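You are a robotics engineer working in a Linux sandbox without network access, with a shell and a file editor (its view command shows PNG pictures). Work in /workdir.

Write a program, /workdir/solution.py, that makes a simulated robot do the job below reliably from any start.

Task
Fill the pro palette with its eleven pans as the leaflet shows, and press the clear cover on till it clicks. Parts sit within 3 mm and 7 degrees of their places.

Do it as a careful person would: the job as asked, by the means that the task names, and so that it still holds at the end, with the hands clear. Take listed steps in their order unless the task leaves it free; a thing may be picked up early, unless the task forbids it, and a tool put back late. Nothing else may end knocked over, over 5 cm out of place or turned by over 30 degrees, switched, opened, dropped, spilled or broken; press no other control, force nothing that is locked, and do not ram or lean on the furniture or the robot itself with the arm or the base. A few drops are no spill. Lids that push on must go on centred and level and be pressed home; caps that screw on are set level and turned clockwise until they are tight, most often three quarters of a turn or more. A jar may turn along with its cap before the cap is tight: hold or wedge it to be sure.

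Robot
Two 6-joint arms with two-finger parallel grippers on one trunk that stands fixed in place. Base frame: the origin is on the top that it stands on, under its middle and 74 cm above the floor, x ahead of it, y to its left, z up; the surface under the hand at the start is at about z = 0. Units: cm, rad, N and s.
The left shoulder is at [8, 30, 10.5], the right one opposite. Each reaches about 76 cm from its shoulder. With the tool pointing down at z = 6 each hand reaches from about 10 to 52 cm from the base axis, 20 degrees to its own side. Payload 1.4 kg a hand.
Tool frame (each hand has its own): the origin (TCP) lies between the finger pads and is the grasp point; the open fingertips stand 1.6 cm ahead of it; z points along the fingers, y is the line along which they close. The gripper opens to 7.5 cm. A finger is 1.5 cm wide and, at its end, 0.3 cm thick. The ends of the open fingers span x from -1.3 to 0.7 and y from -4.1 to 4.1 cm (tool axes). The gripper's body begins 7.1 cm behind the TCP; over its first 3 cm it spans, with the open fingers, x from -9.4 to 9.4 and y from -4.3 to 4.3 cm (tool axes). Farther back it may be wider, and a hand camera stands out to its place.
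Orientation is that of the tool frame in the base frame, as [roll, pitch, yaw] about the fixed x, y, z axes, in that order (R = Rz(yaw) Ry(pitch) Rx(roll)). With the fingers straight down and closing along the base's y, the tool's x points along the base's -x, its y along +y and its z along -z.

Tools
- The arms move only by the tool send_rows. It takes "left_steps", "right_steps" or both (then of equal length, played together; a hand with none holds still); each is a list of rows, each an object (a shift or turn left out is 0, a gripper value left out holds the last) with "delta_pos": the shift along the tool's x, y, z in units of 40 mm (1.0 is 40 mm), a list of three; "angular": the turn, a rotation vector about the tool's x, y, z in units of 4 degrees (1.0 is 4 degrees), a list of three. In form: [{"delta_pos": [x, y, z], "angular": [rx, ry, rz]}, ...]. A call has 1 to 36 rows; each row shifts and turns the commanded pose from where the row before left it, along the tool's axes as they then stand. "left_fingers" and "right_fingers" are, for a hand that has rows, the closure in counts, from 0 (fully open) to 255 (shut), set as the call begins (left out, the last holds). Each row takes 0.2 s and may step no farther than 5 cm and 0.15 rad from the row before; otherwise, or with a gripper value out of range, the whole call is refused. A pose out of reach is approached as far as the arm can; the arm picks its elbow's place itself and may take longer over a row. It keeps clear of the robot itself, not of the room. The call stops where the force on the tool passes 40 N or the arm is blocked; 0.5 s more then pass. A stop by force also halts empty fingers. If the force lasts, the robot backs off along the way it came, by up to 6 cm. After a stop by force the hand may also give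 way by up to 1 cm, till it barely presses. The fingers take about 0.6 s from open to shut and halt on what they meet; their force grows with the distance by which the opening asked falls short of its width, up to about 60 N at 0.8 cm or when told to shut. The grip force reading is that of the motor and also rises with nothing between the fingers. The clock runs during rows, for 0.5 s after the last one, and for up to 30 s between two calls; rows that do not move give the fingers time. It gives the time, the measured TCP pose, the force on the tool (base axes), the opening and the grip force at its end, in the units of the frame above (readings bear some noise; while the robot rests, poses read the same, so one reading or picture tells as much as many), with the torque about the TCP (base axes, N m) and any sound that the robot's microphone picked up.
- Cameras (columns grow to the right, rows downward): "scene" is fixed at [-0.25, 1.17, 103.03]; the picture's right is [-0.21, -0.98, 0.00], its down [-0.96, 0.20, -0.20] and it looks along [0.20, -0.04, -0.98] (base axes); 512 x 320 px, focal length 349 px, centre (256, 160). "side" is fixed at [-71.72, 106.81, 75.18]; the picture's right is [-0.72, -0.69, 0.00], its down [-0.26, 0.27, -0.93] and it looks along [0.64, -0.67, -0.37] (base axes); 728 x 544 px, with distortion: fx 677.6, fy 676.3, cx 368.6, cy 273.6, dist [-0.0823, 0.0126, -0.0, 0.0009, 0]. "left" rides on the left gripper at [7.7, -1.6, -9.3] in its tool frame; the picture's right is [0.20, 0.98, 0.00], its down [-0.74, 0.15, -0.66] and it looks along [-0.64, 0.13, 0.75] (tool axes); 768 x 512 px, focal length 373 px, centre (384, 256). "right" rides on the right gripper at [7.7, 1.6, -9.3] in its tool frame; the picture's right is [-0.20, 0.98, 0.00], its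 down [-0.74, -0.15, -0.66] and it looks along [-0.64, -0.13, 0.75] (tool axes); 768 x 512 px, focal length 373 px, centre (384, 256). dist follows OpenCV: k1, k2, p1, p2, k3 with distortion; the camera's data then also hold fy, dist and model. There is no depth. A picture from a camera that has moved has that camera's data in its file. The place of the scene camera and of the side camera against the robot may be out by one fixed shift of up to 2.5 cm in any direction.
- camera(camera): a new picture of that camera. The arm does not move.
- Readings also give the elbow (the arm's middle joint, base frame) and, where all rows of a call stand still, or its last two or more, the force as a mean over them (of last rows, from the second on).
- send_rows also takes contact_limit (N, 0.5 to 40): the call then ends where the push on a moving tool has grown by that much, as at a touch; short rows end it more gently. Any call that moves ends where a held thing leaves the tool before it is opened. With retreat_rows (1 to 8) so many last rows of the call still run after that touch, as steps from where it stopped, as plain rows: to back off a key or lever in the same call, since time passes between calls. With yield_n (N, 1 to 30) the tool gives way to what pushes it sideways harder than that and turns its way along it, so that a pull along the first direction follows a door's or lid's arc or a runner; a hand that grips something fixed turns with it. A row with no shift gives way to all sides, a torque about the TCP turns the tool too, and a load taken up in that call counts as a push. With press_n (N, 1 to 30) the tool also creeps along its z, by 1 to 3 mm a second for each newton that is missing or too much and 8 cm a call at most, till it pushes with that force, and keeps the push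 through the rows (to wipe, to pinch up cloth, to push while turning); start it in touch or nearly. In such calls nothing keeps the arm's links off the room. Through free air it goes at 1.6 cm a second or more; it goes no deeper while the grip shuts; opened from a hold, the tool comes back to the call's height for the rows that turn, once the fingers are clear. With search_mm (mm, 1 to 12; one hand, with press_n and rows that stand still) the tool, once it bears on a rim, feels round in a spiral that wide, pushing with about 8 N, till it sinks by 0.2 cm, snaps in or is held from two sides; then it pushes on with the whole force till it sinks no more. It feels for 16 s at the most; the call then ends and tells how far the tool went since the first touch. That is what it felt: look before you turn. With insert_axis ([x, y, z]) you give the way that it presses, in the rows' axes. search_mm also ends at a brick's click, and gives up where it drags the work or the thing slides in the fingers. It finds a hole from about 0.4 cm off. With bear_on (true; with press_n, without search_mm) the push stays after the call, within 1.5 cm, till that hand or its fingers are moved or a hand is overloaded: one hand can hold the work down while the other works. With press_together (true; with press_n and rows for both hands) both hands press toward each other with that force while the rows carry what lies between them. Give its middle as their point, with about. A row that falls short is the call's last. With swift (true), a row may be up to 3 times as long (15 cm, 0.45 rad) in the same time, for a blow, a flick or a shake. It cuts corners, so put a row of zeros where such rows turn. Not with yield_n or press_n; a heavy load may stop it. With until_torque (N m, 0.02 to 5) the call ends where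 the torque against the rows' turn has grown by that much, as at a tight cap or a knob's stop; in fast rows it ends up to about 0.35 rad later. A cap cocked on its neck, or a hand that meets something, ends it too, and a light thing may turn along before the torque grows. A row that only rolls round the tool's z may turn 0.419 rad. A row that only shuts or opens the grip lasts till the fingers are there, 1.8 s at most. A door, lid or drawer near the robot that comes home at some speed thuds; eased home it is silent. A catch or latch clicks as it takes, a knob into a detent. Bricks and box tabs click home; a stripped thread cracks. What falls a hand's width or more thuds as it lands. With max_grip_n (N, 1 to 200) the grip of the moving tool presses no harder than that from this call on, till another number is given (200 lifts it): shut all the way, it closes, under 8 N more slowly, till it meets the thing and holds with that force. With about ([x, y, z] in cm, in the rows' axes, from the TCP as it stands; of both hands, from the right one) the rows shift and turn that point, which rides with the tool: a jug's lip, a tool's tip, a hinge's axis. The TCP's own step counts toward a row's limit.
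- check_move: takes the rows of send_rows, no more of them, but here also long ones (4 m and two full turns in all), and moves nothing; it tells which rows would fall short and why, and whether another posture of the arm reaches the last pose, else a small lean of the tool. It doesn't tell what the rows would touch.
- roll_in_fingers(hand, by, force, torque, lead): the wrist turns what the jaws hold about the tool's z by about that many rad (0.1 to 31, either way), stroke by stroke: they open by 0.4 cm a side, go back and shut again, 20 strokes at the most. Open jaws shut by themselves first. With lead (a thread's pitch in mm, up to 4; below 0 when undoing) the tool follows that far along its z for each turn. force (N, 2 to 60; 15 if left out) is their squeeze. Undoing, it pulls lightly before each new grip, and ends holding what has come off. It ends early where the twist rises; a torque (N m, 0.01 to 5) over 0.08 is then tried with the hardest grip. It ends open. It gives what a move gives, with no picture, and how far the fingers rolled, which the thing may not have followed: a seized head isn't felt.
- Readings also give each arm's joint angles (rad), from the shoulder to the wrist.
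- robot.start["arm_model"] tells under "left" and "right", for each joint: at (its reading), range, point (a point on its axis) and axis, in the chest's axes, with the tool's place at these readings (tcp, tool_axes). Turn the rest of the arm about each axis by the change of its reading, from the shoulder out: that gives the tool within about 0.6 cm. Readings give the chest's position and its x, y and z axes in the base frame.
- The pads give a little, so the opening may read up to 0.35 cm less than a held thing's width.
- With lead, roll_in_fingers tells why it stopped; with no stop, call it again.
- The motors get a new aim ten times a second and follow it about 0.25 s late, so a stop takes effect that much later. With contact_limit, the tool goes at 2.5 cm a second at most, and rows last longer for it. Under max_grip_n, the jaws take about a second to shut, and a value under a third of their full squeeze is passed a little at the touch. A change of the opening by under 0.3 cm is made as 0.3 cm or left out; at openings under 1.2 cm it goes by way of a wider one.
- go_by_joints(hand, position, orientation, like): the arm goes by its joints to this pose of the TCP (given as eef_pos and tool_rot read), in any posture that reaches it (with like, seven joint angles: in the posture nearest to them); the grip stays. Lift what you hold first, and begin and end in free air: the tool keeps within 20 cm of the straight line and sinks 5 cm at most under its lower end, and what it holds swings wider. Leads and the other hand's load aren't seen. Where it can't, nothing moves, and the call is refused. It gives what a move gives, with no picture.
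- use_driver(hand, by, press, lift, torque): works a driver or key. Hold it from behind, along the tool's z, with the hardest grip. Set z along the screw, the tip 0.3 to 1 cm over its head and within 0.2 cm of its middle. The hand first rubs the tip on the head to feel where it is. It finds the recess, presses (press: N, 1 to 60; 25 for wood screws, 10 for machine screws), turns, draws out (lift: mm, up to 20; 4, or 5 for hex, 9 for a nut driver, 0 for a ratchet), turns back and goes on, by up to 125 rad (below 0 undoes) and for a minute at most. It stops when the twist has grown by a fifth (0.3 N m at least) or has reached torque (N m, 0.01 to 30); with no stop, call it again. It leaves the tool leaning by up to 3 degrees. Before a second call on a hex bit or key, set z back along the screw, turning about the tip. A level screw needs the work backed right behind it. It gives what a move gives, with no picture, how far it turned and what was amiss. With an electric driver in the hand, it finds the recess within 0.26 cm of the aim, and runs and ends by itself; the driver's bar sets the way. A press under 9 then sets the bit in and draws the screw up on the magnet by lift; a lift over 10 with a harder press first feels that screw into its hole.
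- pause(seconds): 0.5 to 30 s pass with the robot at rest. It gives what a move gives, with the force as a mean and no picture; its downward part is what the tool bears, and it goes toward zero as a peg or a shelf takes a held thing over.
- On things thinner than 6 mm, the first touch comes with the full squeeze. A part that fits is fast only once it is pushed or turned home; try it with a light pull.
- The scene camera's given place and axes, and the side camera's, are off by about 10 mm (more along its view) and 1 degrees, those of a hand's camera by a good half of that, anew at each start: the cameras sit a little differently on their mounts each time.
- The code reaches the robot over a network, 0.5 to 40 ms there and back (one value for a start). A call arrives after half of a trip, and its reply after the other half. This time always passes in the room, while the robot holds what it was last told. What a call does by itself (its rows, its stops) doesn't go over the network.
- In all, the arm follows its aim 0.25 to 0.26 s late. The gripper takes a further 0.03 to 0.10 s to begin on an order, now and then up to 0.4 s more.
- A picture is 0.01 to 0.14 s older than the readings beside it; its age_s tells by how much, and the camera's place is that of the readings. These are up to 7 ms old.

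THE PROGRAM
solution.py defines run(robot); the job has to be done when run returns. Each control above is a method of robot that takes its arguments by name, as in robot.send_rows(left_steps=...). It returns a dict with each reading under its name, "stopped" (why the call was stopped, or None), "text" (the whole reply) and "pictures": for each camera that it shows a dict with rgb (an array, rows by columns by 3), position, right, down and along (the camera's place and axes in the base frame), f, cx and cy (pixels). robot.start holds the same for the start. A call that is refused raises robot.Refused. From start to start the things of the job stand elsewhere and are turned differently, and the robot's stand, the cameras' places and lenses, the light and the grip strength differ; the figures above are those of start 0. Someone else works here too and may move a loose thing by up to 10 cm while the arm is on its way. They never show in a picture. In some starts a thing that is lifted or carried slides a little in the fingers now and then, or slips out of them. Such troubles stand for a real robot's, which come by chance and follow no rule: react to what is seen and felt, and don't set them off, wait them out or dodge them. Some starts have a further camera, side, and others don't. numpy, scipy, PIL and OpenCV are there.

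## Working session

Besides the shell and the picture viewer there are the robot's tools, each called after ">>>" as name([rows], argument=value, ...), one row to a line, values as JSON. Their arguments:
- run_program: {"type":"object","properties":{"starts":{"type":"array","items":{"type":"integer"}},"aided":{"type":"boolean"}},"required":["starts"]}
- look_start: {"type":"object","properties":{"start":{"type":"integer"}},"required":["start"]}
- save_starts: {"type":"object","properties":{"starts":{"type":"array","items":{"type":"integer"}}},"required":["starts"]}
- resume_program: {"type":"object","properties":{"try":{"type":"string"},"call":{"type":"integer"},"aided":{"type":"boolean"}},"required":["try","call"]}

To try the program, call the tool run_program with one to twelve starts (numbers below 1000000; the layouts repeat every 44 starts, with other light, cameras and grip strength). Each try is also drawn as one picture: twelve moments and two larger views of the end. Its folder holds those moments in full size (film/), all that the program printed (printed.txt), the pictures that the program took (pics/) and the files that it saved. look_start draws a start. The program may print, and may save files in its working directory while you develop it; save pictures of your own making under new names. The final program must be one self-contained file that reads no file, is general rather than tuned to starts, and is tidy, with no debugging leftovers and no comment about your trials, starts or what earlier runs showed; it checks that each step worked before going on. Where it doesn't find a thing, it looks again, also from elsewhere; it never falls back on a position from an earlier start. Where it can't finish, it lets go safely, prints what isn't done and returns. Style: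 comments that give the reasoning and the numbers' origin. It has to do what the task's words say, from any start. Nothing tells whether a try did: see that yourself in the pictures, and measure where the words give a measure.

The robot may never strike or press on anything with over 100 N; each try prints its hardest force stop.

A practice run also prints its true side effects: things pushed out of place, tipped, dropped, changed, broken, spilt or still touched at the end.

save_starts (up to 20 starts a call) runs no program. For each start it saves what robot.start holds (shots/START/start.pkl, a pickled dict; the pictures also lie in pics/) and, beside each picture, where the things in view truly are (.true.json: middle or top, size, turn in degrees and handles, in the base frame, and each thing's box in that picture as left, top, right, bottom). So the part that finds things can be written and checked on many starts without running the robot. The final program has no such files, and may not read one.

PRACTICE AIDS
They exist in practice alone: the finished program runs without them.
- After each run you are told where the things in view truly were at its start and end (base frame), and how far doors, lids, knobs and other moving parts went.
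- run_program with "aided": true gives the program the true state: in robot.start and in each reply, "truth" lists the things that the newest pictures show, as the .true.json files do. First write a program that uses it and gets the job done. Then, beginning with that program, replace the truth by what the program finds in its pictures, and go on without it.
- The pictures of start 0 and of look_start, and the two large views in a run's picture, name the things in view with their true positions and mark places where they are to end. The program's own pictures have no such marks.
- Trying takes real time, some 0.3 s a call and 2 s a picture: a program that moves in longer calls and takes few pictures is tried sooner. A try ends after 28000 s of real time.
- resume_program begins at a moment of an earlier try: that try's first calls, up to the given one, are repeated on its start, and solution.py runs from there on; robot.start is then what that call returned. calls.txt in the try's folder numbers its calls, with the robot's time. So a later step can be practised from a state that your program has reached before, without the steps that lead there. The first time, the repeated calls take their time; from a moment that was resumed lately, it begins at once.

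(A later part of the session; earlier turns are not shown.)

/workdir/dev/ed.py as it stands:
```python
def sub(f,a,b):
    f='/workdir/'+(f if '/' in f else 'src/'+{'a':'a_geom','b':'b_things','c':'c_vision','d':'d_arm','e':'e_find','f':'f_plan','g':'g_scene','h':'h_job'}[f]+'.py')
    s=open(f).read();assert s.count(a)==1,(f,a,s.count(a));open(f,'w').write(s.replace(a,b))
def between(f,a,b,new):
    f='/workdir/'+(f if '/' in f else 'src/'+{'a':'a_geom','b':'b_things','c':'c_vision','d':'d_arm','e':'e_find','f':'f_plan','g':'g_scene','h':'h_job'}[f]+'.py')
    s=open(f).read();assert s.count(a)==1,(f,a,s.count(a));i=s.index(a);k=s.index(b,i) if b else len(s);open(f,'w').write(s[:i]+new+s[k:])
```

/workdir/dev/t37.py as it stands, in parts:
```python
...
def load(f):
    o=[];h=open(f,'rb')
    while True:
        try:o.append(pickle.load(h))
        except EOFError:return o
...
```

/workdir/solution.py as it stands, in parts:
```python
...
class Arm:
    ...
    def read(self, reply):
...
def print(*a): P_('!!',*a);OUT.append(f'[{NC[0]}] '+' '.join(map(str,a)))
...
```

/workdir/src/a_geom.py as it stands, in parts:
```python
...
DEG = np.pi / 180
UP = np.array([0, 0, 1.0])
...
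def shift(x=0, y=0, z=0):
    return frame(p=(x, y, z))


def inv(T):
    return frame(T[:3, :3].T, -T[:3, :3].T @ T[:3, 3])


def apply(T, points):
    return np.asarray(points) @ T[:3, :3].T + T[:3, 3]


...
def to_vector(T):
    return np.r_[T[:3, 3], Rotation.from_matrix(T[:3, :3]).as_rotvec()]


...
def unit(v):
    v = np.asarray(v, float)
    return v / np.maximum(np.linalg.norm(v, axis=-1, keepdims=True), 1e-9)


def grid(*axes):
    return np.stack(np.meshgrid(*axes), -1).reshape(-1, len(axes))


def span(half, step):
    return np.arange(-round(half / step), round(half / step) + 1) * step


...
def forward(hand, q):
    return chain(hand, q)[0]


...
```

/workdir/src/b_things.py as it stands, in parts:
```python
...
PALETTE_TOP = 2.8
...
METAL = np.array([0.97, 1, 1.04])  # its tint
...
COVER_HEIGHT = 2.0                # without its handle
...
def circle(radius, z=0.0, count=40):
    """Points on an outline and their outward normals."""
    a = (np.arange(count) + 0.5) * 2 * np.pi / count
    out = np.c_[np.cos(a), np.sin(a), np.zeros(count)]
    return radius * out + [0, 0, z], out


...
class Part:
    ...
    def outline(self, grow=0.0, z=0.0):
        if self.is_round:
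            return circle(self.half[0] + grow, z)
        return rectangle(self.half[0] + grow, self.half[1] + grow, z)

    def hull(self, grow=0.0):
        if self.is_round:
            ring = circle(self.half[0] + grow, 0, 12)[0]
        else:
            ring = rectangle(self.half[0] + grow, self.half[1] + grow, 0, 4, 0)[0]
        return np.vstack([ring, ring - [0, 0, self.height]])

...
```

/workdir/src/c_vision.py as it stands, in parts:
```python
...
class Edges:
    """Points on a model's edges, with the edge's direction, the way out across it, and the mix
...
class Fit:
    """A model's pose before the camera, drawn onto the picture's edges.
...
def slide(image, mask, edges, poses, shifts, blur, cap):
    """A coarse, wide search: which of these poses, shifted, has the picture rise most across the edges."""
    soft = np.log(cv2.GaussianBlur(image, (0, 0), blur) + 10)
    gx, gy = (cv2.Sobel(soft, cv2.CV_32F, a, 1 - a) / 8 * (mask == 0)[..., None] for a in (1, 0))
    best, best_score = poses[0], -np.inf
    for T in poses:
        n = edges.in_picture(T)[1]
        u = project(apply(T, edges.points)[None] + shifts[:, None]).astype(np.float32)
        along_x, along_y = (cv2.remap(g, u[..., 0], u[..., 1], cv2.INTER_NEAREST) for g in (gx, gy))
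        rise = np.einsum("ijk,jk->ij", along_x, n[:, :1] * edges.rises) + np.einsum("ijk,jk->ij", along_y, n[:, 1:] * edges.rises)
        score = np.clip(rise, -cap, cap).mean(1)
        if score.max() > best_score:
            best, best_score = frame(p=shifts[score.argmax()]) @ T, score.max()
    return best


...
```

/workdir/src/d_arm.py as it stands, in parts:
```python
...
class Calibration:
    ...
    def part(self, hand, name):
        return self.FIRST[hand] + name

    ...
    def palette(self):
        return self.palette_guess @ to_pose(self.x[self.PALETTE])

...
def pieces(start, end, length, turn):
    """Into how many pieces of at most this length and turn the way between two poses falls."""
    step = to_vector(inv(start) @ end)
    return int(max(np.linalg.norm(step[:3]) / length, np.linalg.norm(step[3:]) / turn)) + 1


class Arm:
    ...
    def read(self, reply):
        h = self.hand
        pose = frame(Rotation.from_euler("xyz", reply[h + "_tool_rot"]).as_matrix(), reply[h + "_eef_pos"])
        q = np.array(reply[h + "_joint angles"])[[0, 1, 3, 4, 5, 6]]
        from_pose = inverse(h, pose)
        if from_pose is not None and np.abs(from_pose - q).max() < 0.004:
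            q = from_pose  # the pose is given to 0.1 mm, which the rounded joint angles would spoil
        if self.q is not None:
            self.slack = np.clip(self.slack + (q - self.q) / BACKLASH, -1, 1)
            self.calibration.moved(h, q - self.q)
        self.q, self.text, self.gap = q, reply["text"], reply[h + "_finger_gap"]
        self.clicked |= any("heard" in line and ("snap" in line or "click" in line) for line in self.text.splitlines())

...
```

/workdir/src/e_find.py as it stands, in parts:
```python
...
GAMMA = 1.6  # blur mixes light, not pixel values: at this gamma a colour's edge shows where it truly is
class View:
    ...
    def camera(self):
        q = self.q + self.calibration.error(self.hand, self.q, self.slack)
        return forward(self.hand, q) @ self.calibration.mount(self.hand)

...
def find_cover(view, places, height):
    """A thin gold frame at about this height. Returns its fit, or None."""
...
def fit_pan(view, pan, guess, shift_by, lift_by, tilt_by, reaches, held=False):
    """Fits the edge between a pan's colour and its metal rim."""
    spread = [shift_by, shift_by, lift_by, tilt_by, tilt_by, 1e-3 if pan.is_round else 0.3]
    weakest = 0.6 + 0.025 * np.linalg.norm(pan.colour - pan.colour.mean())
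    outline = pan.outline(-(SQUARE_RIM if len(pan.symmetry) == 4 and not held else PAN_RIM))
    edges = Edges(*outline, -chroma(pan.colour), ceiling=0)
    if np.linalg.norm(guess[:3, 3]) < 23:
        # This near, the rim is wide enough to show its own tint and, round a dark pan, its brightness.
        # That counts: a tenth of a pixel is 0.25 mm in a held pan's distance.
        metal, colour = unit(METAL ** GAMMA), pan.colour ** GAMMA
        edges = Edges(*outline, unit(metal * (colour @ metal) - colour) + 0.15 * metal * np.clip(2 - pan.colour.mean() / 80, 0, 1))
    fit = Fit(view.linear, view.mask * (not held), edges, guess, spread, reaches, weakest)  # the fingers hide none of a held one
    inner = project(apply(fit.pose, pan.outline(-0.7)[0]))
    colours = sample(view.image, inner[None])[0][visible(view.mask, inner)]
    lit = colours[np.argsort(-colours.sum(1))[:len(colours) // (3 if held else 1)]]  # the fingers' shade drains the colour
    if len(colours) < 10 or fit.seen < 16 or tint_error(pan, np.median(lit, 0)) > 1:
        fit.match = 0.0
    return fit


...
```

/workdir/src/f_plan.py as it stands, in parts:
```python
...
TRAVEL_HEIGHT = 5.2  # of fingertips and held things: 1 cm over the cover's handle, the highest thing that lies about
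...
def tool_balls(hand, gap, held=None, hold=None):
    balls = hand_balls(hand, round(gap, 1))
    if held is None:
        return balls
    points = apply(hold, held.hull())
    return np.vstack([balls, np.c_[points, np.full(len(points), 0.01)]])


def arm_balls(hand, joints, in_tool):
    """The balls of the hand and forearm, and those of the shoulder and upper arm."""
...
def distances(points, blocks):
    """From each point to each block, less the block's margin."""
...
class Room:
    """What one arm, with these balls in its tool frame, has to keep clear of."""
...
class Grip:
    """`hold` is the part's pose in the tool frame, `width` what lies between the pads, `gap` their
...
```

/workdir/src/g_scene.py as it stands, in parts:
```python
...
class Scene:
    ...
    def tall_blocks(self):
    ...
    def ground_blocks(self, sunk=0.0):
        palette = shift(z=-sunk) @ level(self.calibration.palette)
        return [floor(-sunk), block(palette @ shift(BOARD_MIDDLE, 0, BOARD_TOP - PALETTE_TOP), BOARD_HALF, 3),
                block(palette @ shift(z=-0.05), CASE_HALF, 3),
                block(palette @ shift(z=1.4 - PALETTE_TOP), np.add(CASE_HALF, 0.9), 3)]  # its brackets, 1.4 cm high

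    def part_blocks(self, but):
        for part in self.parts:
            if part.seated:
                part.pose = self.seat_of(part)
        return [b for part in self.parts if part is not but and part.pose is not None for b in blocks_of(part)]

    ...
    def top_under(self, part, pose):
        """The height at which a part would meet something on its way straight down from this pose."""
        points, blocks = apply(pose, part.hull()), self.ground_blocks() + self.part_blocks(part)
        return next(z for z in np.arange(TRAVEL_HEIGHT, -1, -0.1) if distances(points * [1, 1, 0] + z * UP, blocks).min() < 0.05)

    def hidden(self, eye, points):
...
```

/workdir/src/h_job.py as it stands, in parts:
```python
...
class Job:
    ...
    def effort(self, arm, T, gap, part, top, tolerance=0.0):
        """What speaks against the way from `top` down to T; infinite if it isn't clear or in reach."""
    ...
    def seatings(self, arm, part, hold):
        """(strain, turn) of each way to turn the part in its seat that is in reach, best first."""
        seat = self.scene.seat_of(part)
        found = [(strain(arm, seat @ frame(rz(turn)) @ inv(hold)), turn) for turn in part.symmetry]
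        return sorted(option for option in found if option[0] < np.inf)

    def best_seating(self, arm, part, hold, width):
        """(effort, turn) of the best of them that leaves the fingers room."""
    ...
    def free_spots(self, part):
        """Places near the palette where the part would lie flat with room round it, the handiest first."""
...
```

```bash
cd /workdir && cat src/a_geom.py && sed -n 1,118p src/c_vision.py && cat dev/build.py
```

```text
import functools
import itertools

import cv2
import numpy as np
from scipy.sparse.csgraph import dijkstra
from scipy.spatial.transform import Rotation

DEG = np.pi / 180
UP = np.array([0, 0, 1.0])


# ---------------------------------------------------------------- poses

def rx(a):
    c, s = np.cos(a), np.sin(a)
    return np.array([[1, 0, 0], [0, c, -s], [0, s, c]])


def ry(a):
    c, s = np.cos(a), np.sin(a)
    return np.array([[c, 0, s], [0, 1, 0], [-s, 0, c]])


def rz(a):
    c, s = np.cos(a), np.sin(a)
    return np.array([[c, -s, 0], [s, c, 0], [0, 0, 1]])


def frame(R=np.eye(3), p=(0, 0, 0)):
    T = np.eye(4)
    T[:3, :3], T[:3, 3] = R, p
    return T


def shift(x=0, y=0, z=0):
    return frame(p=(x, y, z))


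def inv(T):
    return frame(T[:3, :3].T, -T[:3, :3].T @ T[:3, 3])


def apply(T, points):
    return np.asarray(points) @ T[:3, :3].T + T[:3, 3]


def to_pose(d):
    """The pose of a shift (cm) and a rotation vector (rad)."""
    return frame(cv2.Rodrigues(np.array(d[3:], float))[0], d[:3])


def to_vector(T):
    return np.r_[T[:3, 3], Rotation.from_matrix(T[:3, :3]).as_rotvec()]


def yaw_of(T):
    return np.arctan2(T[1, 0], T[0, 0])


def tilt_of(T):
    return np.arccos(np.clip(T[2, 2], -1, 1))


def wrap(a, period=2 * np.pi):
    return (a + period / 2) % period - period / 2


def unit(v):
    v = np.asarray(v, float)
    return v / np.maximum(np.linalg.norm(v, axis=-1, keepdims=True), 1e-9)


def grid(*axes):
    return np.stack(np.meshgrid(*axes), -1).reshape(-1, len(axes))


def span(half, step):
    return np.arange(-round(half / step), round(half / step) + 1) * step


def level(T):
    return frame(rz(yaw_of(T)), T[:3, 3])


def pointing_down(yaw, pitch=0.0):
    """Tool axes with the fingers down; the hand faces `yaw`, and `pitch` swings the tips that way."""
    return rz(yaw) @ ry(-pitch) @ np.diag([-1.0, 1, -1])


# ---------------------------------------------------------------- arm geometry
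# Lengths and joint ranges are those of robot.start["arm_model"]; the arms mirror each other.

SIDE = {"left": 1.0, "right": -1.0}
UPPER_ARM, FOREARM, WRIST, HAND = 26.4, (24.5, 6.0), 7.4, (16.63, 4.4)
Q_LOW = np.array([-2.583, -1.536, 0.035, -1.536, 0.035, -2.059])
Q_HIGH = np.array([3.019, 2.059, 3.054, 1.536, 3.107, 2.059])
TOOL_IN_FLANGE = np.array([[0, 0, 1.0], [0, 1, 0], [-1, 0, 0]])


def shoulder(hand):
    return np.array([6, 30 * SIDE[hand], 10.49])


def around(hand, swing, radius, z, roll=0.0, pitch=0.0):
    """A tool pose given round the arm's own axis."""
    x, y, _ = shoulder(hand)
    return frame(pointing_down(swing + roll, pitch), (x + radius * np.cos(swing), y + radius * np.sin(swing), z))


def radius_of(hand, T):
    return np.linalg.norm(T[:2, 3] - shoulder(hand)[:2])


def chain(hand, q):
    """The tool's pose, and a point on and the direction of each joint's axis."""
    s = SIDE[hand]
    R1 = rz(-s * q[0])
    p2 = shoulder(hand) + R1 @ [2, 0, 0]
    R2 = R1 @ ry(q[1])
    p3 = p2 + R2 @ [0, 0, UPPER_ARM]
    R3 = R2 @ ry(q[2] - np.pi / 2)
    p4 = p3 + R3 @ [FOREARM[0], 0, FOREARM[1]]
    R4 = R3 @ ry(q[3])
    p5 = p4 + R4 @ [WRIST, 0, 0]
    R5 = R4 @ rz(s * (q[4] - np.pi / 2))
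    R6 = R5 @ rx(-s * q[5])
    tool = frame(R6 @ TOOL_IN_FLANGE, p5 + R6 @ [HAND[0], 0, -HAND[1]])
    points = np.array([shoulder(hand), p2, p3, p4, p5, p5])
    axes = np.array([[0, 0, -s], R1[:, 1], R1[:, 1], R1[:, 1], s * R4[:, 2], -s * R5[:, 0]])
    return tool, points, axes


def forward(hand, q):
    return chain(hand, q)[0]


def inverse(hand, T):
    """The elbow-up joint angles for a tool pose, or None beyond the arm's length."""
    s, R = SIDE[hand], T[:3, :3]
    wrist = T[:3, 3] - HAND[0] * R[:, 2] - HAND[1] * R[:, 0] - shoulder(hand)
    swing = np.arctan2(wrist[1], wrist[0])
    M = rz(-swing) @ R @ TOOL_IN_FLANGE.T
    dip = np.arctan2(-M[2, 0], M[0, 0])
    r = np.hypot(wrist[0], wrist[1]) - 2 - WRIST * np.cos(dip)
    z = wrist[2] + WRIST * np.sin(dip)
    fore = np.hypot(*FOREARM)
    cosine = (r * r + z * z - UPPER_ARM ** 2 - fore ** 2) / (2 * UPPER_ARM * fore)
    if abs(cosine) > 1:
        return None
    bend = np.arccos(cosine)
    q2 = np.arctan2(r, z) - np.arctan2(fore * np.sin(bend), UPPER_ARM + fore * cosine)
    q3 = bend + np.arctan2(FOREARM[1], FOREARM[0])
    return np.array([-s * swing, q2, q3, dip - q2 - q3 + np.pi / 2,
                     np.pi / 2 + s * np.arcsin(np.clip(M[1, 0], -1, 1)), -s * np.arctan2(-M[1, 2], M[1, 1])])


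def gravity_torque(hand, q):
    """Rough joint torques (N m) from the links' weight; only their pattern matters, for the sag."""
    tool, p, axes = chain(hand, q)
    centres = np.array([(p[1] + p[2]) / 2, (p[2] + p[3]) / 2, (p[3] + p[4]) / 2, p[4], apply(tool, [-4, 0, -10])])
    weights = 9.81 * np.array([1.5, 1.0, 0.45, 0.4, 0.8])
    torque = np.zeros(6)
    for j in range(1, 6):
        lever = weights[j - 1:] @ (centres[j - 1:] - p[j]) / 100
        torque[j] = lever[0] * axes[j, 1] - lever[1] * axes[j, 0]
    return torque


def jacobian(hand, q, at):
    """Shift of the point `at` and turn (base axes) for a radian of each joint."""
    _, p, axes = chain(hand, q)
    return np.vstack([np.cross(axes, at - p).T, axes.T])


# ---------------------------------------------------------------- fitting models to edges

FOCAL, CENTRE, WIDTH, HEIGHT = 373.0, np.array([383.5, 255.5]), 768, 512
GREY = np.ones(3) / 3


def project(points):
    return points[..., :2] / np.maximum(points[..., 2:], 0.5) * FOCAL + CENTRE


def sample(image, xy):
    xy = np.asarray(xy, np.float32)
    return cv2.remap(image, xy[..., 0], xy[..., 1], cv2.INTER_CUBIC, borderMode=cv2.BORDER_REPLICATE)


def chroma(colour):
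    """The direction in RGB in which this colour differs from grey."""
    return unit(colour - np.mean(colour))


class Edges:
    """Points on a model's edges, with the edge's direction, the way out across it, and the mix
    of R, G and B that rises on that way out. A rise beyond `ceiling` belongs to the background;
    `play` (cm) is how far the edge may be from where the model has it."""

    def __init__(self, points, out, rises, along=None, ceiling=np.inf, play=0.0):
        self.points, self.out = points, out
        self.rises = np.broadcast_to(rises, points.shape)
        self.along = np.c_[-out[:, 1], out[:, 0], out[:, 2] * 0] if along is None else along
        self.ceiling, self.play = np.broadcast_to(ceiling, len(points)), np.broadcast_to(play, len(points))

    def __getitem__(self, keep):
        return Edges(**{name: values[keep] for name, values in vars(self).items()})

    def __add__(self, other):
        return Edges(**{name: np.concatenate([values, getattr(other, name)]) for name, values in vars(self).items()})

    def in_picture(self, T):
        """Pixel places and outward pixel normals when the model stands at T before the camera."""
        u = project(apply(T, self.points))
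        t = project(apply(T, self.points + 0.01 * self.along)) - u
        n = unit(np.c_[t[:, 1], -t[:, 0]])
        out = project(apply(T, self.points + 0.01 * self.out)) - u
        return u, n * np.sign((n * out).sum(1))[:, None]


def cover_up(mask, points, margin=3):
    """Marks in the mask what the hull of these points (camera frame) hides."""
    if (points[:, 2] > 1).all():
        hull = cv2.convexHull(np.round(project(points)).astype(np.int32))
        cv2.fillConvexPoly(mask, hull, 1)
        cv2.polylines(mask, [hull], True, 1, 2 * margin)


def visible(mask, u):
    x, y = np.round(np.clip(u, 0, [WIDTH - 1, HEIGHT - 1])).astype(int).T
    return (x > 3) & (x < WIDTH - 4) & (y > 3) & (y < HEIGHT - 4) & (mask[y, x] == 0)


def find_edges(image, u, n, edges, reach):
    """How far along its normal the steepest rise lies from each point (px), and how steep it is."""
    s = np.arange(-reach - 1, reach + 1.01, 0.5)
    line = u[:, None] + s[None, :, None] * n[:, None]
    side = np.c_[-n[:, 1], n[:, 0]][:, None]
    profile = np.einsum("ijk,ik->ij", sum(sample(image, line + a * side) for a in (-1.2, 0, 1.2)) / 3, edges.rises)
    profile = np.minimum(profile, edges.ceiling[:, None])
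    slope, s = profile[:, 2:] - profile[:, :-2], s[1:-1]
    peak = (slope[:, 1:-1] >= slope[:, :-2]) & (slope[:, 1:-1] >= slope[:, 2:])
    score = np.where(peak, slope[:, 1:-1] * np.exp(-0.5 * (s[1:-1] / reach) ** 2), 0)
    rows, i = np.arange(len(u)), score.argmax(1) + 1
    before, top, after = slope[rows, i - 1], slope[rows, i], slope[rows, i + 1]
    offset = s[i] + np.clip(0.25 * (before - after) / np.minimum(before - 2 * top + after, -1e-6), -0.5, 0.5)
    return offset, np.where(score.max(1) > 0, top, 0)


class Fit:
    """A model's pose before the camera, drawn onto the picture's edges.

    `spread` says how far the guess may be out (cm and rad, in the model's axes); `reaches` are
    the search distances (px) of the passes. Afterwards `match` is the share of the visible edge
    points that lie on an edge, `seen` their number, and `information` the inverse covariance.
    """

    def __init__(self, image, mask, edges, guess, spread, reaches, weakest=2.0):
        self.pose, self.match, self.seen, self.information = guess, 0.0, 0, np.zeros((6, 6))
        prior = np.diag(1 / np.square(spread))
        for reach in reaches:
            u, n = edges.in_picture(self.pose)
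            keep = visible(mask, u) & (apply(self.pose, edges.points)[:, 2] > 2)
            self.seen = int(keep.sum())
            if self.seen < 8:
                self.match = 0.0
                return
            points, u, n = edges.points[keep], u[keep], n[keep]
            offset, strength = find_edges(image, u, n, edges[keep], reach)
            target, found = u + offset[:, None] * n, strength > weakest
            # Edges are good to about 0.2 px, but neighbours err alike: count each as 0.6 px.
            play = edges.play[keep] * FOCAL / apply(self.pose, points)[:, 2]
            sigma = max(0.6, reach / 4) + 2 * play
            for soft in (reach / 2, reach / 4, reach / 5, reach / 5):
                P = apply(self.pose, points)
                miss = ((project(P) - target) * n).sum(1)
                grad = FOCAL / P[:, 2:] * np.c_[n, -(n * P[:, :2]).sum(1) / P[:, 2]] @ self.pose[:3, :3]
                J = np.c_[grad, np.cross(points, grad)]
                weight = found / (1 + (miss / (soft + play)) ** 2) / sigma ** 2
                self.information = J.T @ (weight[:, None] * J)
                pull = J.T @ (weight * miss) + prior @ to_vector(inv(guess) @ self.pose)
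                self.pose = self.pose @ to_pose(-np.linalg.solve(self.information + prior, pull))
            self.match = float(np.mean(found & (np.abs(miss) < 0.8 + play)))


def slide(image, mask, edges, poses, shifts, blur, cap):
    """A coarse, wide search: which of these poses, shifted, has the picture rise most across the edges."""
    soft = np.log(cv2.GaussianBlur(image, (0, 0), blur) + 10)
    gx, gy = (cv2.Sobel(soft, cv2.CV_32F, a, 1 - a) / 8 * (mask == 0)[..., None] for a in (1, 0))
    best, best_score = poses[0], -np.inf
import sys,glob
def src(upto='z'): return ''.join(open(f).read() for f in sorted(glob.glob('/workdir/src/*.py')) if f.split('/')[-1][0]<=upto)
if __name__=='__main__':
    s=src(sys.argv[2] if len(sys.argv)>2 else 'z')
    if len(sys.argv)>1 and sys.argv[1]!='-': s+='\n\n'+open(sys.argv[1]).read()
    open('/workdir/solution.py','w').write(s);print(len(s.split('\n')),'lines')
```

```bash
cd /workdir/dev && python build.py - && cat > unused.py <<'EOF'
import ast,re,collections
s=open('/workdir/solution.py').read();t=ast.parse(s)
loads=collections.Counter();stores=collections.Counter()
for n in ast.walk(t):
    if isinstance(n,ast.Name): (loads if isinstance(n.ctx,ast.Load) else stores)[n.id]+=1
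    elif isinstance(n,ast.Attribute): (loads if isinstance(n.ctx,ast.Load) else stores)[n.attr]+=1
    elif isinstance(n,(ast.FunctionDef,ast.ClassDef)): stores[n.name]+=1
    elif isinstance(n,ast.alias): stores[n.asname or n.name]+=1
print('never read',[k for k in stores if not loads[k] and not k.startswith('__')])
for f in ast.walk(t):
    if isinstance(f,ast.FunctionDef):
        L={n.id for n in ast.walk(f) if isinstance(n,ast.Name) and isinstance(n.ctx,ast.Load)}
        S={n.id for n in ast.walk(f) if isinstance(n,ast.Name) and isinstance(n.ctx,ast.Store)}|{a.arg for a in f.args.args}
        u=S-L-{'_','self'}
        if u: print(f.name,u)
print([(i+1,len(l)) for i,l in enumerate(s.split('\n')) if len(l)>130])
EOF
python unused.py
```

```text
1918 lines
never read ['run', '_']
[(629, 132), (883, 137), (924, 131), (957, 134), (1008, 131), (1084, 140), (1087, 134), (1109, 142), (1124, 135), (1168, 146), (1284, 136), (1311, 135), (1372, 148), (1515, 166), (1598, 143), (1605, 143), (1677, 143), (1748, 132), (1805, 150)]
```

```bash
cd /workdir && python - <<'EOF'
import glob,json,collections,pickle,numpy as np
C=collections.Counter()
for f in glob.glob('runs/*/pics/*.json')+glob.glob('shots/*/pics/*.json'):
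    if 'true' in f or not ('left' in f or 'right' in f): continue
    j=json.load(open(f));C[tuple((k,str(j[k])) for k in sorted(j) if k in('f','cx','cy','fy','dist','model','width','height','size'))]+=1
print(C)
C=collections.Counter()
for f in glob.glob('shots/*/start.pkl'):
    s=pickle.load(open(f,'rb'));C[(tuple(sorted(s['pictures'])),tuple(np.round(s['chest position'],0)+0),s['pictures']['left']['f'],s['pictures']['right']['f'],s['pictures']['left']['cx'],s['pictures']['left']['rgb'].shape,tuple(k for k in s if 'head' in k))]+=1
for k,v in C.items(): print(k,v)
EOF
ls shots | wc -l; grep -l "head pan" runs/*/dbg.txt | wc -l
```

```text
Counter({(('cx', '384.0'), ('cy', '256.0'), ('f', '373.0')): 5915})
(('left', 'right', 'scene', 'side'), (np.float64(0.0), np.float64(0.0), np.float64(10.0)), 373.0, 373.0, 384.0, (512, 768, 3), ()) 37
(('left', 'right', 'scene', 'side'), (np.float64(0.0), np.float64(0.0), np.float64(10.0)), 373.0, 373.0, 384.0, (512, 768, 3), ('head pan, tilt',)) 1
(('left', 'right', 'scene', 'side'), (np.float64(0.0), np.float64(0.0), np.float64(11.0)), 373.0, 373.0, 384.0, (512, 768, 3), ()) 12
50
3
```

```bash
cd /workdir && awk 'length>128{print FILENAME":"FNR": "$0}' src/*.py; sed -n 270,292p src/h_job.py
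```

```text
src/c_vision.py:123:         rise = np.einsum("ijk,jk->ij", along_x, n[:, :1] * edges.rises) + np.einsum("ijk,jk->ij", along_y, n[:, 1:] * edges.rises)
src/d_arm.py:166:                 self.read(self.robot.go_by_joints(hand=self.hand, position=T[:3, 3].tolist(), like=np.insert(self.q, 2, 0).tolist(),
src/e_find.py:148:     band = np.clip(cv2.morphologyEx(cv2.GaussianBlur(gold, (0, 0), 1), cv2.MORPH_TOPHAT, np.ones((23, 23), np.uint8)) / 0.09 - 0.4, 0, 1)
src/e_find.py:189:         edges = Edges(*outline, unit(metal * (colour @ metal) - colour) + 0.15 * metal * np.clip(2 - pan.colour.mean() / 80, 0, 1))
src/e_find.py:190:     fit = Fit(view.linear, view.mask * (not held), edges, guess, spread, reaches, weakest)  # the fingers hide none of a held one
src/e_find.py:204:         even = cv2.morphologyEx(((slope < limit) & (view.mask == 0)).astype(np.uint8), cv2.MORPH_OPEN, np.ones((2, 2), np.uint8))
src/e_find.py:222:             shade = colour.mean() / pan.colour.mean() * 190 / max(view.light, 150)  # 0.8 to 1.75 for a true pan, by the light's angle
src/f_plan.py:17:     slices = ((1.3, 0.15, 0.17, (0.42, 0, -0.42)), (0.95, 0.18, 0.2, (0.4, -0.15, -0.7)), (0.6, 0.21, 0.22, (0.37, -0.35, -1.05)),
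src/f_plan.py:21:     body = [[x, y, -6.6, 0.6] for x in (-9, -6.75, -4.5, -2.25, 0) for y in (-3.85, -1.3, 1.3, 3.85) if x in (-9, 0) or abs(y) > 3]
src/f_plan.py:97:         return min(own, (distances(balls[:, :3], self.blocks) - balls[:, 3:]).min(), between(np.vstack([balls, upper]), self.other_arm) - 2)
src/f_plan.py:100:         """A way that is straight in the joints, but with the tool's height changing evenly; None if it has less room than `least`."""
src/f_plan.py:121:         yield ([shift(*away * way[:2], rise) @ T for T in tools for way in circle(1, 0, 8)[0] for away, rise in ((3, 1), (8, 3))]
src/f_plan.py:122:                + [shift(z=rise) @ forward(hand, np.r_[q, end[1:]]) for end in ends for q in np.linspace(*ends[:, 0], 5) for rise in (0.5, 3)])
src/f_plan.py:137:         """From the first of these joint angles to the second. A leg is checked, and noted in `legs`, only once a best way wants it."""
src/f_plan.py:181:     return [Grip(yaw, pitch * DEG, 0.12 * part.is_round - depth, 2 * part.half[1 - round(yaw / (np.pi / 2)) % 2], spare, cost + (pitch / 20) ** 2)
src/g_scene.py:59:         return next(z for z in np.arange(TRAVEL_HEIGHT, -1, -0.1) if distances(points * [1, 1, 0] + z * UP, blocks).min() < 0.05)
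src/g_scene.py:114:                 fit = find_cover(view, self.calibration.palette[:2, 3] + grid(span(13, 1.2), span(17, 1.2)), PALETTE_TOP + COVER_HEIGHT)
src/g_scene.py:122:             is_handle = not part.is_cover and self.cover.pose is not None and np.linalg.norm((pose - self.cover.pose)[:2, 3]) < 4
src/g_scene.py:141:         return fit.match > 0.7 and aside < 0.25 and -0.45 < above < 0.2 and tilt < (2 if part.is_cover else 5) * DEG and turn < 5 * DEG
src/h_job.py:61:         room = Room(arm, in_tool, self.scene.tall_blocks() + low, np.vstack(arm_balls(other.hand, other.joints, tool_balls(other.hand, other.gap))))
src/h_job.py:204:             used.append(min((T for other, T, _, _ in self.lookouts if other is arm), key=lambda T: np.linalg.norm(to_vector(inv(T) @ arm.tool) * [1, 1, 1, 9, 9, 9])))
src/h_job.py:287:         return sum(5 * alike(S) + (g.width == grip.width) + (g.pitch == grip.pitch) / 2 for p, a, g, S in self.tried if p is part and a is arm)
src/h_job.py:294:             cost = self.best_seating(arm, part, grip.hold, grip.width) if exact else min(self.seatings(arm, part, grip.hold), default=[np.inf])
src/h_job.py:366:             if part.doubt < np.inf and pieces(expected, part.pose, 1.5, 0.25) == 1 and self.effort(arm, T, grip.gap, part, top, 0.06) < np.inf:
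src/h_job.py:437:             if pieces(pose, T @ arm.hold, 0.6, 0.12) == 1 and (np.linalg.norm(self.free_spots(part)[0] - spot, axis=1) < 1.2).any():
src/h_job.py:494:             if abs(off[2, 3]) < 0.17 and np.hypot(*off[:2, 3]) < 0.2 and np.linalg.norm(to_vector(off)[3:]) < 0.02 / np.hypot(*arm.held.half) + 0.005:
    def best_seating(self, arm, part, hold, width):
        """(effort, turn) of the best of them that leaves the fingers room."""
        best = (np.inf, 0.0)
        for least, turn in self.seatings(arm, part, hold):
            if least >= best[0]:
                break
            T = self.scene.seat_of(part) @ frame(rz(turn)) @ inv(hold)
            best = min(best, (self.effort(arm, T, width + 2 * RELEASE, part, self.lifted(arm, T, hold, part)), turn))
        return best

    def above(self, arm, part, grip):
        """Where the way down to a grip begins, at travel height."""
        return self.lifted(arm, part.pose @ inv(grip.hold), way=part.pose[:3, :3] @ grip.way)

    def bad_luck(self, part, arm, grip, T):
        """What earlier failures say against a grip: much if it is nearly the same, a little if it is of the same kind."""
        alike = lambda S: np.linalg.norm((S - T)[:3, 3]) < 2 and np.trace(S[:3, :3].T @ T[:3, :3]) > 1 + 2 * np.cos(25 * DEG)
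        return sum(5 * alike(S) + (g.width == grip.width) + (g.pitch == grip.pitch) / 2 for p, a, g, S in self.tried if p is part and a is arm)

    def choose_grip(self, part):
        """(arm, grip, direct): the best way to take the part, and whether that hand can seat it as it is; or None."""
        @functools.cache
        def seat_cost(arm, kind, exact):
```

```bash
cd /workdir/dev && cat > e1.py <<'EOF'
from ed import *
sub('a','''import functools
import itertools
''','''"""Fills the pro palette with its eleven pans as its leaflet shows, and presses the clear cover on.

A well is only 0.4 mm wider than its pan on each side, while the arms' readings are some
millimetres and degrees out. So everything is measured with the hand cameras:

1. Each camera finds its own seat on the hand from the fingers' outline.
2. The palette is looked for and then serves as the gauge for both arms: each sight of it
   corrects a model of the joints' errors.
3. The leaflet (an obstacle), the pans (by colour and shape) and the cover are found.
4. Each pan is looked at again from close by, gripped, measured in the fingers, lined up over its
   well and dipped in. A pan that the gripping arm can't seat is laid down for the other arm.
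5. Once a look over the palette shows all pans home, the cover is set on and pressed till it clicks.

Each step is checked; one that didn't work out is tried again in another way.
Units are cm, rad and N. A pose is a 4 x 4 matrix.
"""
import functools
import itertools
''')
sub('c','''FOCAL, CENTRE, WIDTH, HEIGHT = 373.0, np.array([383.5, 255.5]), 768, 512
''','''# The hand cameras' data; a pixel's middle has a whole number here, so the centre is half a pixel less.
FOCAL, CENTRE, WIDTH, HEIGHT = 373.0, np.array([383.5, 255.5]), 768, 512
''')
sub('c','''        along_x, along_y = (cv2.remap(g, u[..., 0], u[..., 1], cv2.INTER_NEAREST) for g in (gx, gy))
        rise = np.einsum("ijk,jk->ij", along_x, n[:, :1] * edges.rises) + np.einsum("ijk,jk->ij", along_y, n[:, 1:] * edges.rises)
''','''        rise = sum(np.einsum("ijk,jk->ij", cv2.remap(g, u[..., 0], u[..., 1], cv2.INTER_NEAREST), n[:, [k]] * edges.rises)
                   for k, g in enumerate((gx, gy)))
''')
sub('d','''                self.read(self.robot.go_by_joints(hand=self.hand, position=T[:3, 3].tolist(), like=np.insert(self.q, 2, 0).tolist(),
                                                  orientation=Rotation.from_matrix(T[:3, :3]).as_euler("xyz").tolist()))
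''','''                self.read(self.robot.go_by_joints(
                    hand=self.hand, position=T[:3, 3].tolist(), like=np.insert(self.q, 2, 0).tolist(),
                    orientation=Rotation.from_matrix(T[:3, :3]).as_euler("xyz").tolist()))
''')
sub('d','''        q = np.array(reply[h + "_joint angles"])[[0, 1, 3, 4, 5, 6]]
''','''        q = np.array(reply[h + "_joint angles"])[[0, 1, 3, 4, 5, 6]]  # the third of the seven never moves
''')
sub('e','''    band = np.clip(cv2.morphologyEx(cv2.GaussianBlur(gold, (0, 0), 1), cv2.MORPH_TOPHAT, np.ones((23, 23), np.uint8)) / 0.09 - 0.4, 0, 1)
''','''    thin = cv2.morphologyEx(cv2.GaussianBlur(gold, (0, 0), 1), cv2.MORPH_TOPHAT, np.ones((23, 23), np.uint8))
    band = np.clip(thin / 0.09 - 0.4, 0, 1)
''')
sub('e','''        metal, colour = unit(METAL ** GAMMA), pan.colour ** GAMMA
        edges = Edges(*outline, unit(metal * (colour @ metal) - colour) + 0.15 * metal * np.clip(2 - pan.colour.mean() / 80, 0, 1))
    fit = Fit(view.linear, view.mask * (not held), edges, guess, spread, reaches, weakest)  # the fingers hide none of a held one
''','''        metal, colour, dark = unit(METAL ** GAMMA), pan.colour ** GAMMA, np.clip(2 - pan.colour.mean() / 80, 0, 1)
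        edges = Edges(*outline, unit(metal * (colour @ metal) - colour) + 0.15 * metal * dark)
    mask = view.mask * (not held)  # the fingers hide nothing of a held pan's top
    fit = Fit(view.linear, mask, edges, guess, spread, reaches, weakest)
''')
sub('e','''        even = cv2.morphologyEx(((slope < limit) & (view.mask == 0)).astype(np.uint8), cv2.MORPH_OPEN, np.ones((2, 2), np.uint8))
''','''        even = ((slope < limit) & (view.mask == 0)).astype(np.uint8)
        even = cv2.morphologyEx(even, cv2.MORPH_OPEN, np.ones((2, 2), np.uint8))
''')
sub('e','''            shade = colour.mean() / pan.colour.mean() * 190 / max(view.light, 150)  # 0.8 to 1.75 for a true pan, by the light's angle
''','''            # A pan shows 0.8 to 1.75 times its own brightness, by the light's angle.
            shade = colour.mean() / pan.colour.mean() * 190 / max(view.light, 150)
''')
between('f','''    slices = ((1.3, 0.15''','''    body += ''','''    """The fingers, slice by slice (z, outward from the pad, radius, the balls' x), the gripper's body and the camera."""
    slices = ((1.3, 0.15, 0.17, (0.42, 0, -0.42)), (0.95, 0.18, 0.2, (0.4, -0.15, -0.7)),
              (0.6, 0.21, 0.22, (0.37, -0.35, -1.05)), (-0.4, 0.3, 0.32, (0.3, -0.8, -1.9)),
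              (-1.5, 0.42, 0.45, (0.2, -1.3, -2.8)), (-3.2, 0.8, 0.85, (-0.1, -2.1, -4.1)),
              (-5.3, 1.2, 1.3, (-0.6, -3.3, -6)))
    fingers = [[x, s * (y + gap / 2), z, radius] for s in (1, -1) for z, y, radius, xs in slices for x in xs]
    body = [[x, y, -6.6, 0.6] for x in (-9, -6.75, -4.5, -2.25, 0) for y in (-3.85, -1.3, 1.3, 3.85)
            if x in (-9, 0) or abs(y) > 3]
''')
sub('f','''        return min(own, (distances(balls[:, :3], self.blocks) - balls[:, 3:]).min(), between(np.vstack([balls, upper]), self.other_arm) - 2)
''','''        things = (distances(balls[:, :3], self.blocks) - balls[:, 3:]).min()
        return min(own, things, between(np.vstack([balls, upper]), self.other_arm) - 2)
''')
sub('f','''        """A way that is straight in the joints, but with the tool's height changing evenly; None if it has less room than `least`."""''',
'''        """A way straight in the joints, but with the tool's height changing evenly; None with less room than `least`."""''')
sub('f','''        yield ([shift(*away * way[:2], rise) @ T for T in tools for way in circle(1, 0, 8)[0] for away, rise in ((3, 1), (8, 3))]
               + [shift(z=rise) @ forward(hand, np.r_[q, end[1:]]) for end in ends for q in np.linspace(*ends[:, 0], 5) for rise in (0.5, 3)])
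''','''        yield ([shift(*away * way[:2], rise) @ T
                for T in tools for way in circle(1, 0, 8)[0] for away, rise in ((3, 1), (8, 3))]
               + [shift(z=rise) @ forward(hand, np.r_[q, end[1:]])
                  for end in ends for q in np.linspace(*ends[:, 0], 5) for rise in (0.5, 3)])
''')
sub('f','''        """From the first of these joint angles to the second. A leg is checked, and noted in `legs`, only once a best way wants it."""''',
'''        """From the first node to the second. A leg is checked, and noted in `legs`, only once a best way wants it."""''')
sub('f','''    return [Grip(yaw, pitch * DEG, 0.12 * part.is_round - depth, 2 * part.half[1 - round(yaw / (np.pi / 2)) % 2], spare, cost + (pitch / 20) ** 2)
''','''    width = lambda yaw: 2 * part.half[1 - round(yaw / (np.pi / 2)) % 2]
    return [Grip(yaw, pitch * DEG, 0.12 * part.is_round - depth, width(yaw), spare, cost + (pitch / 20) ** 2)
''')
sub('g','''        points, blocks = apply(pose, part.hull()), self.ground_blocks() + self.part_blocks(part)
        return next(z for z in np.arange(TRAVEL_HEIGHT, -1, -0.1) if distances(points * [1, 1, 0] + z * UP, blocks).min() < 0.05)
''','''        points, blocks = apply(pose, part.hull()) * [1, 1, 0], self.ground_blocks() + self.part_blocks(part)
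        return next(z for z in np.arange(TRAVEL_HEIGHT, -1, -0.1) if distances(points + z * UP, blocks).min() < 0.05)
''')
sub('g','''                fit = find_cover(view, self.calibration.palette[:2, 3] + grid(span(13, 1.2), span(17, 1.2)), PALETTE_TOP + COVER_HEIGHT)
''','''                places = self.calibration.palette[:2, 3] + grid(span(13, 1.2), span(17, 1.2))
                fit = find_cover(view, places, PALETTE_TOP + COVER_HEIGHT)
''')
sub('g','''            is_handle = not part.is_cover and self.cover.pose is not None and np.linalg.norm((pose - self.cover.pose)[:2, 3]) < 4
''','''            is_handle = (not part.is_cover and self.cover.pose is not None
                         and np.linalg.norm((pose - self.cover.pose)[:2, 3]) < 4)
''')
sub('g','''        return fit.match > 0.7 and aside < 0.25 and -0.45 < above < 0.2 and tilt < (2 if part.is_cover else 5) * DEG and turn < 5 * DEG
''','''        is_level = tilt < (2 if part.is_cover else 5) * DEG
        return fit.match > 0.7 and aside < 0.25 and -0.45 < above < 0.2 and is_level and turn < 5 * DEG
''')
sub('h','''        room = Room(arm, in_tool, self.scene.tall_blocks() + low, np.vstack(arm_balls(other.hand, other.joints, tool_balls(other.hand, other.gap))))
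''','''        balls = arm_balls(other.hand, other.joints, tool_balls(other.hand, other.gap))
        room = Room(arm, in_tool, self.scene.tall_blocks() + low, np.vstack(balls))
''')
sub('h','''            used.append(min((T for other, T, _, _ in self.lookouts if other is arm), key=lambda T: np.linalg.norm(to_vector(inv(T) @ arm.tool) * [1, 1, 1, 9, 9, 9])))
''','''            used.append(min((T for other, T, _, _ in self.lookouts if other is arm),
                            key=lambda T: np.linalg.norm(to_vector(inv(T) @ arm.tool) * [1, 1, 1, 9, 9, 9])))
''')
sub('h','''        return sum(5 * alike(S) + (g.width == grip.width) + (g.pitch == grip.pitch) / 2 for p, a, g, S in self.tried if p is part and a is arm)
''','''        return sum(5 * alike(S) + (g.width == grip.width) + (g.pitch == grip.pitch) / 2
                   for p, a, g, S in self.tried if p is part and a is arm)
''')
sub('h','''            cost = self.best_seating(arm, part, grip.hold, grip.width) if exact else min(self.seatings(arm, part, grip.hold), default=[np.inf])
            return 1.5 * cost[0] + (grip.pitch / (12 * DEG)) ** 2
''','''            if exact:
                cost, _ = self.best_seating(arm, part, grip.hold, grip.width)
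            else:  # a lower bound that is quick to get
                cost, _ = min(self.seatings(arm, part, grip.hold), default=(np.inf, 0))
            return 1.5 * cost + (grip.pitch / (12 * DEG)) ** 2
''')
sub('h','''            if part.doubt < np.inf and pieces(expected, part.pose, 1.5, 0.25) == 1 and self.effort(arm, T, grip.gap, part, top, 0.06) < np.inf:
''','''            as_expected = part.doubt < np.inf and pieces(expected, part.pose, 1.5, 0.25) == 1
            if as_expected and self.effort(arm, T, grip.gap, part, top, 0.06) < np.inf:
''')
sub('h','''            if pieces(pose, T @ arm.hold, 0.6, 0.12) == 1 and (np.linalg.norm(self.free_spots(part)[0] - spot, axis=1) < 1.2).any():
''','''            still_free = (np.linalg.norm(self.free_spots(part)[0] - spot, axis=1) < 1.2).any()
            if still_free and pieces(pose, T @ arm.hold, 0.6, 0.12) == 1:
''')
sub('h','''            if abs(off[2, 3]) < 0.17 and np.hypot(*off[:2, 3]) < 0.2 and np.linalg.norm(to_vector(off)[3:]) < 0.02 / np.hypot(*arm.held.half) + 0.005:
''','''            is_square = np.linalg.norm(to_vector(off)[3:]) < 0.02 / np.hypot(*arm.held.half) + 0.005
            if abs(off[2, 3]) < 0.17 and np.hypot(*off[:2, 3]) < 0.2 and is_square:
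''')
EOF
python e1.py && python build.py - && python unused.py && python - <<'EOF'
import glob,pickle,numpy as np
print({round(pickle.load(open(f,'rb'))[h+'_joint angles'][2],3) for f in glob.glob('/workdir/shots/*/start.pkl') for h in('left','right')})
s=pickle.load(open('/workdir/shots/0/start.pkl','rb'));print(s['arm_model']['left'])
EOF
python build.py dbg.py
```

```text
1959 lines
never read ['run', '_']
[]
{0.0}
{'at': [0.00873, 0.44035, 0.0, 1.32907, 1.38387, 1.56102, 0.01553], 'range': [[-2.58309, 3.01942], [-1.53589, 2.05949], [0.0, 0.0], [0.03491, 3.05433], [-1.53589, 1.53589], [0.03491, 3.10669], [-2.05949, 2.05949]], 'point': [[6.0, 30.0, -4.09], [8.0, 29.98, 0.0], [8.0, 29.98, 0.0], [19.25, 29.88, 23.88], [44.45, 29.66, 24.93], [48.32, 29.63, 17.49], [44.33, 29.63, 14.0]], 'axis': [[0.0, 0.0, -1.0], [0.0087, 1.0, 0.0], [0.0, 0.0, 0.0], [0.0087, 1.0, 0.0], [0.0087, 1.0, 0.0], [0.9999, -0.0087, -0.0117], [0.0117, 0.0096, 0.9999]], 'slides': [False, False, False, False, False, False, False], 'tcp': [39.77, 29.48, 0.96], 'tool_axes': [[-0.9999, -0.0069, 0.0118], [-0.007, 0.9999, -0.0095], [-0.0117, -0.0096, -0.9999]]}
2037 lines
```

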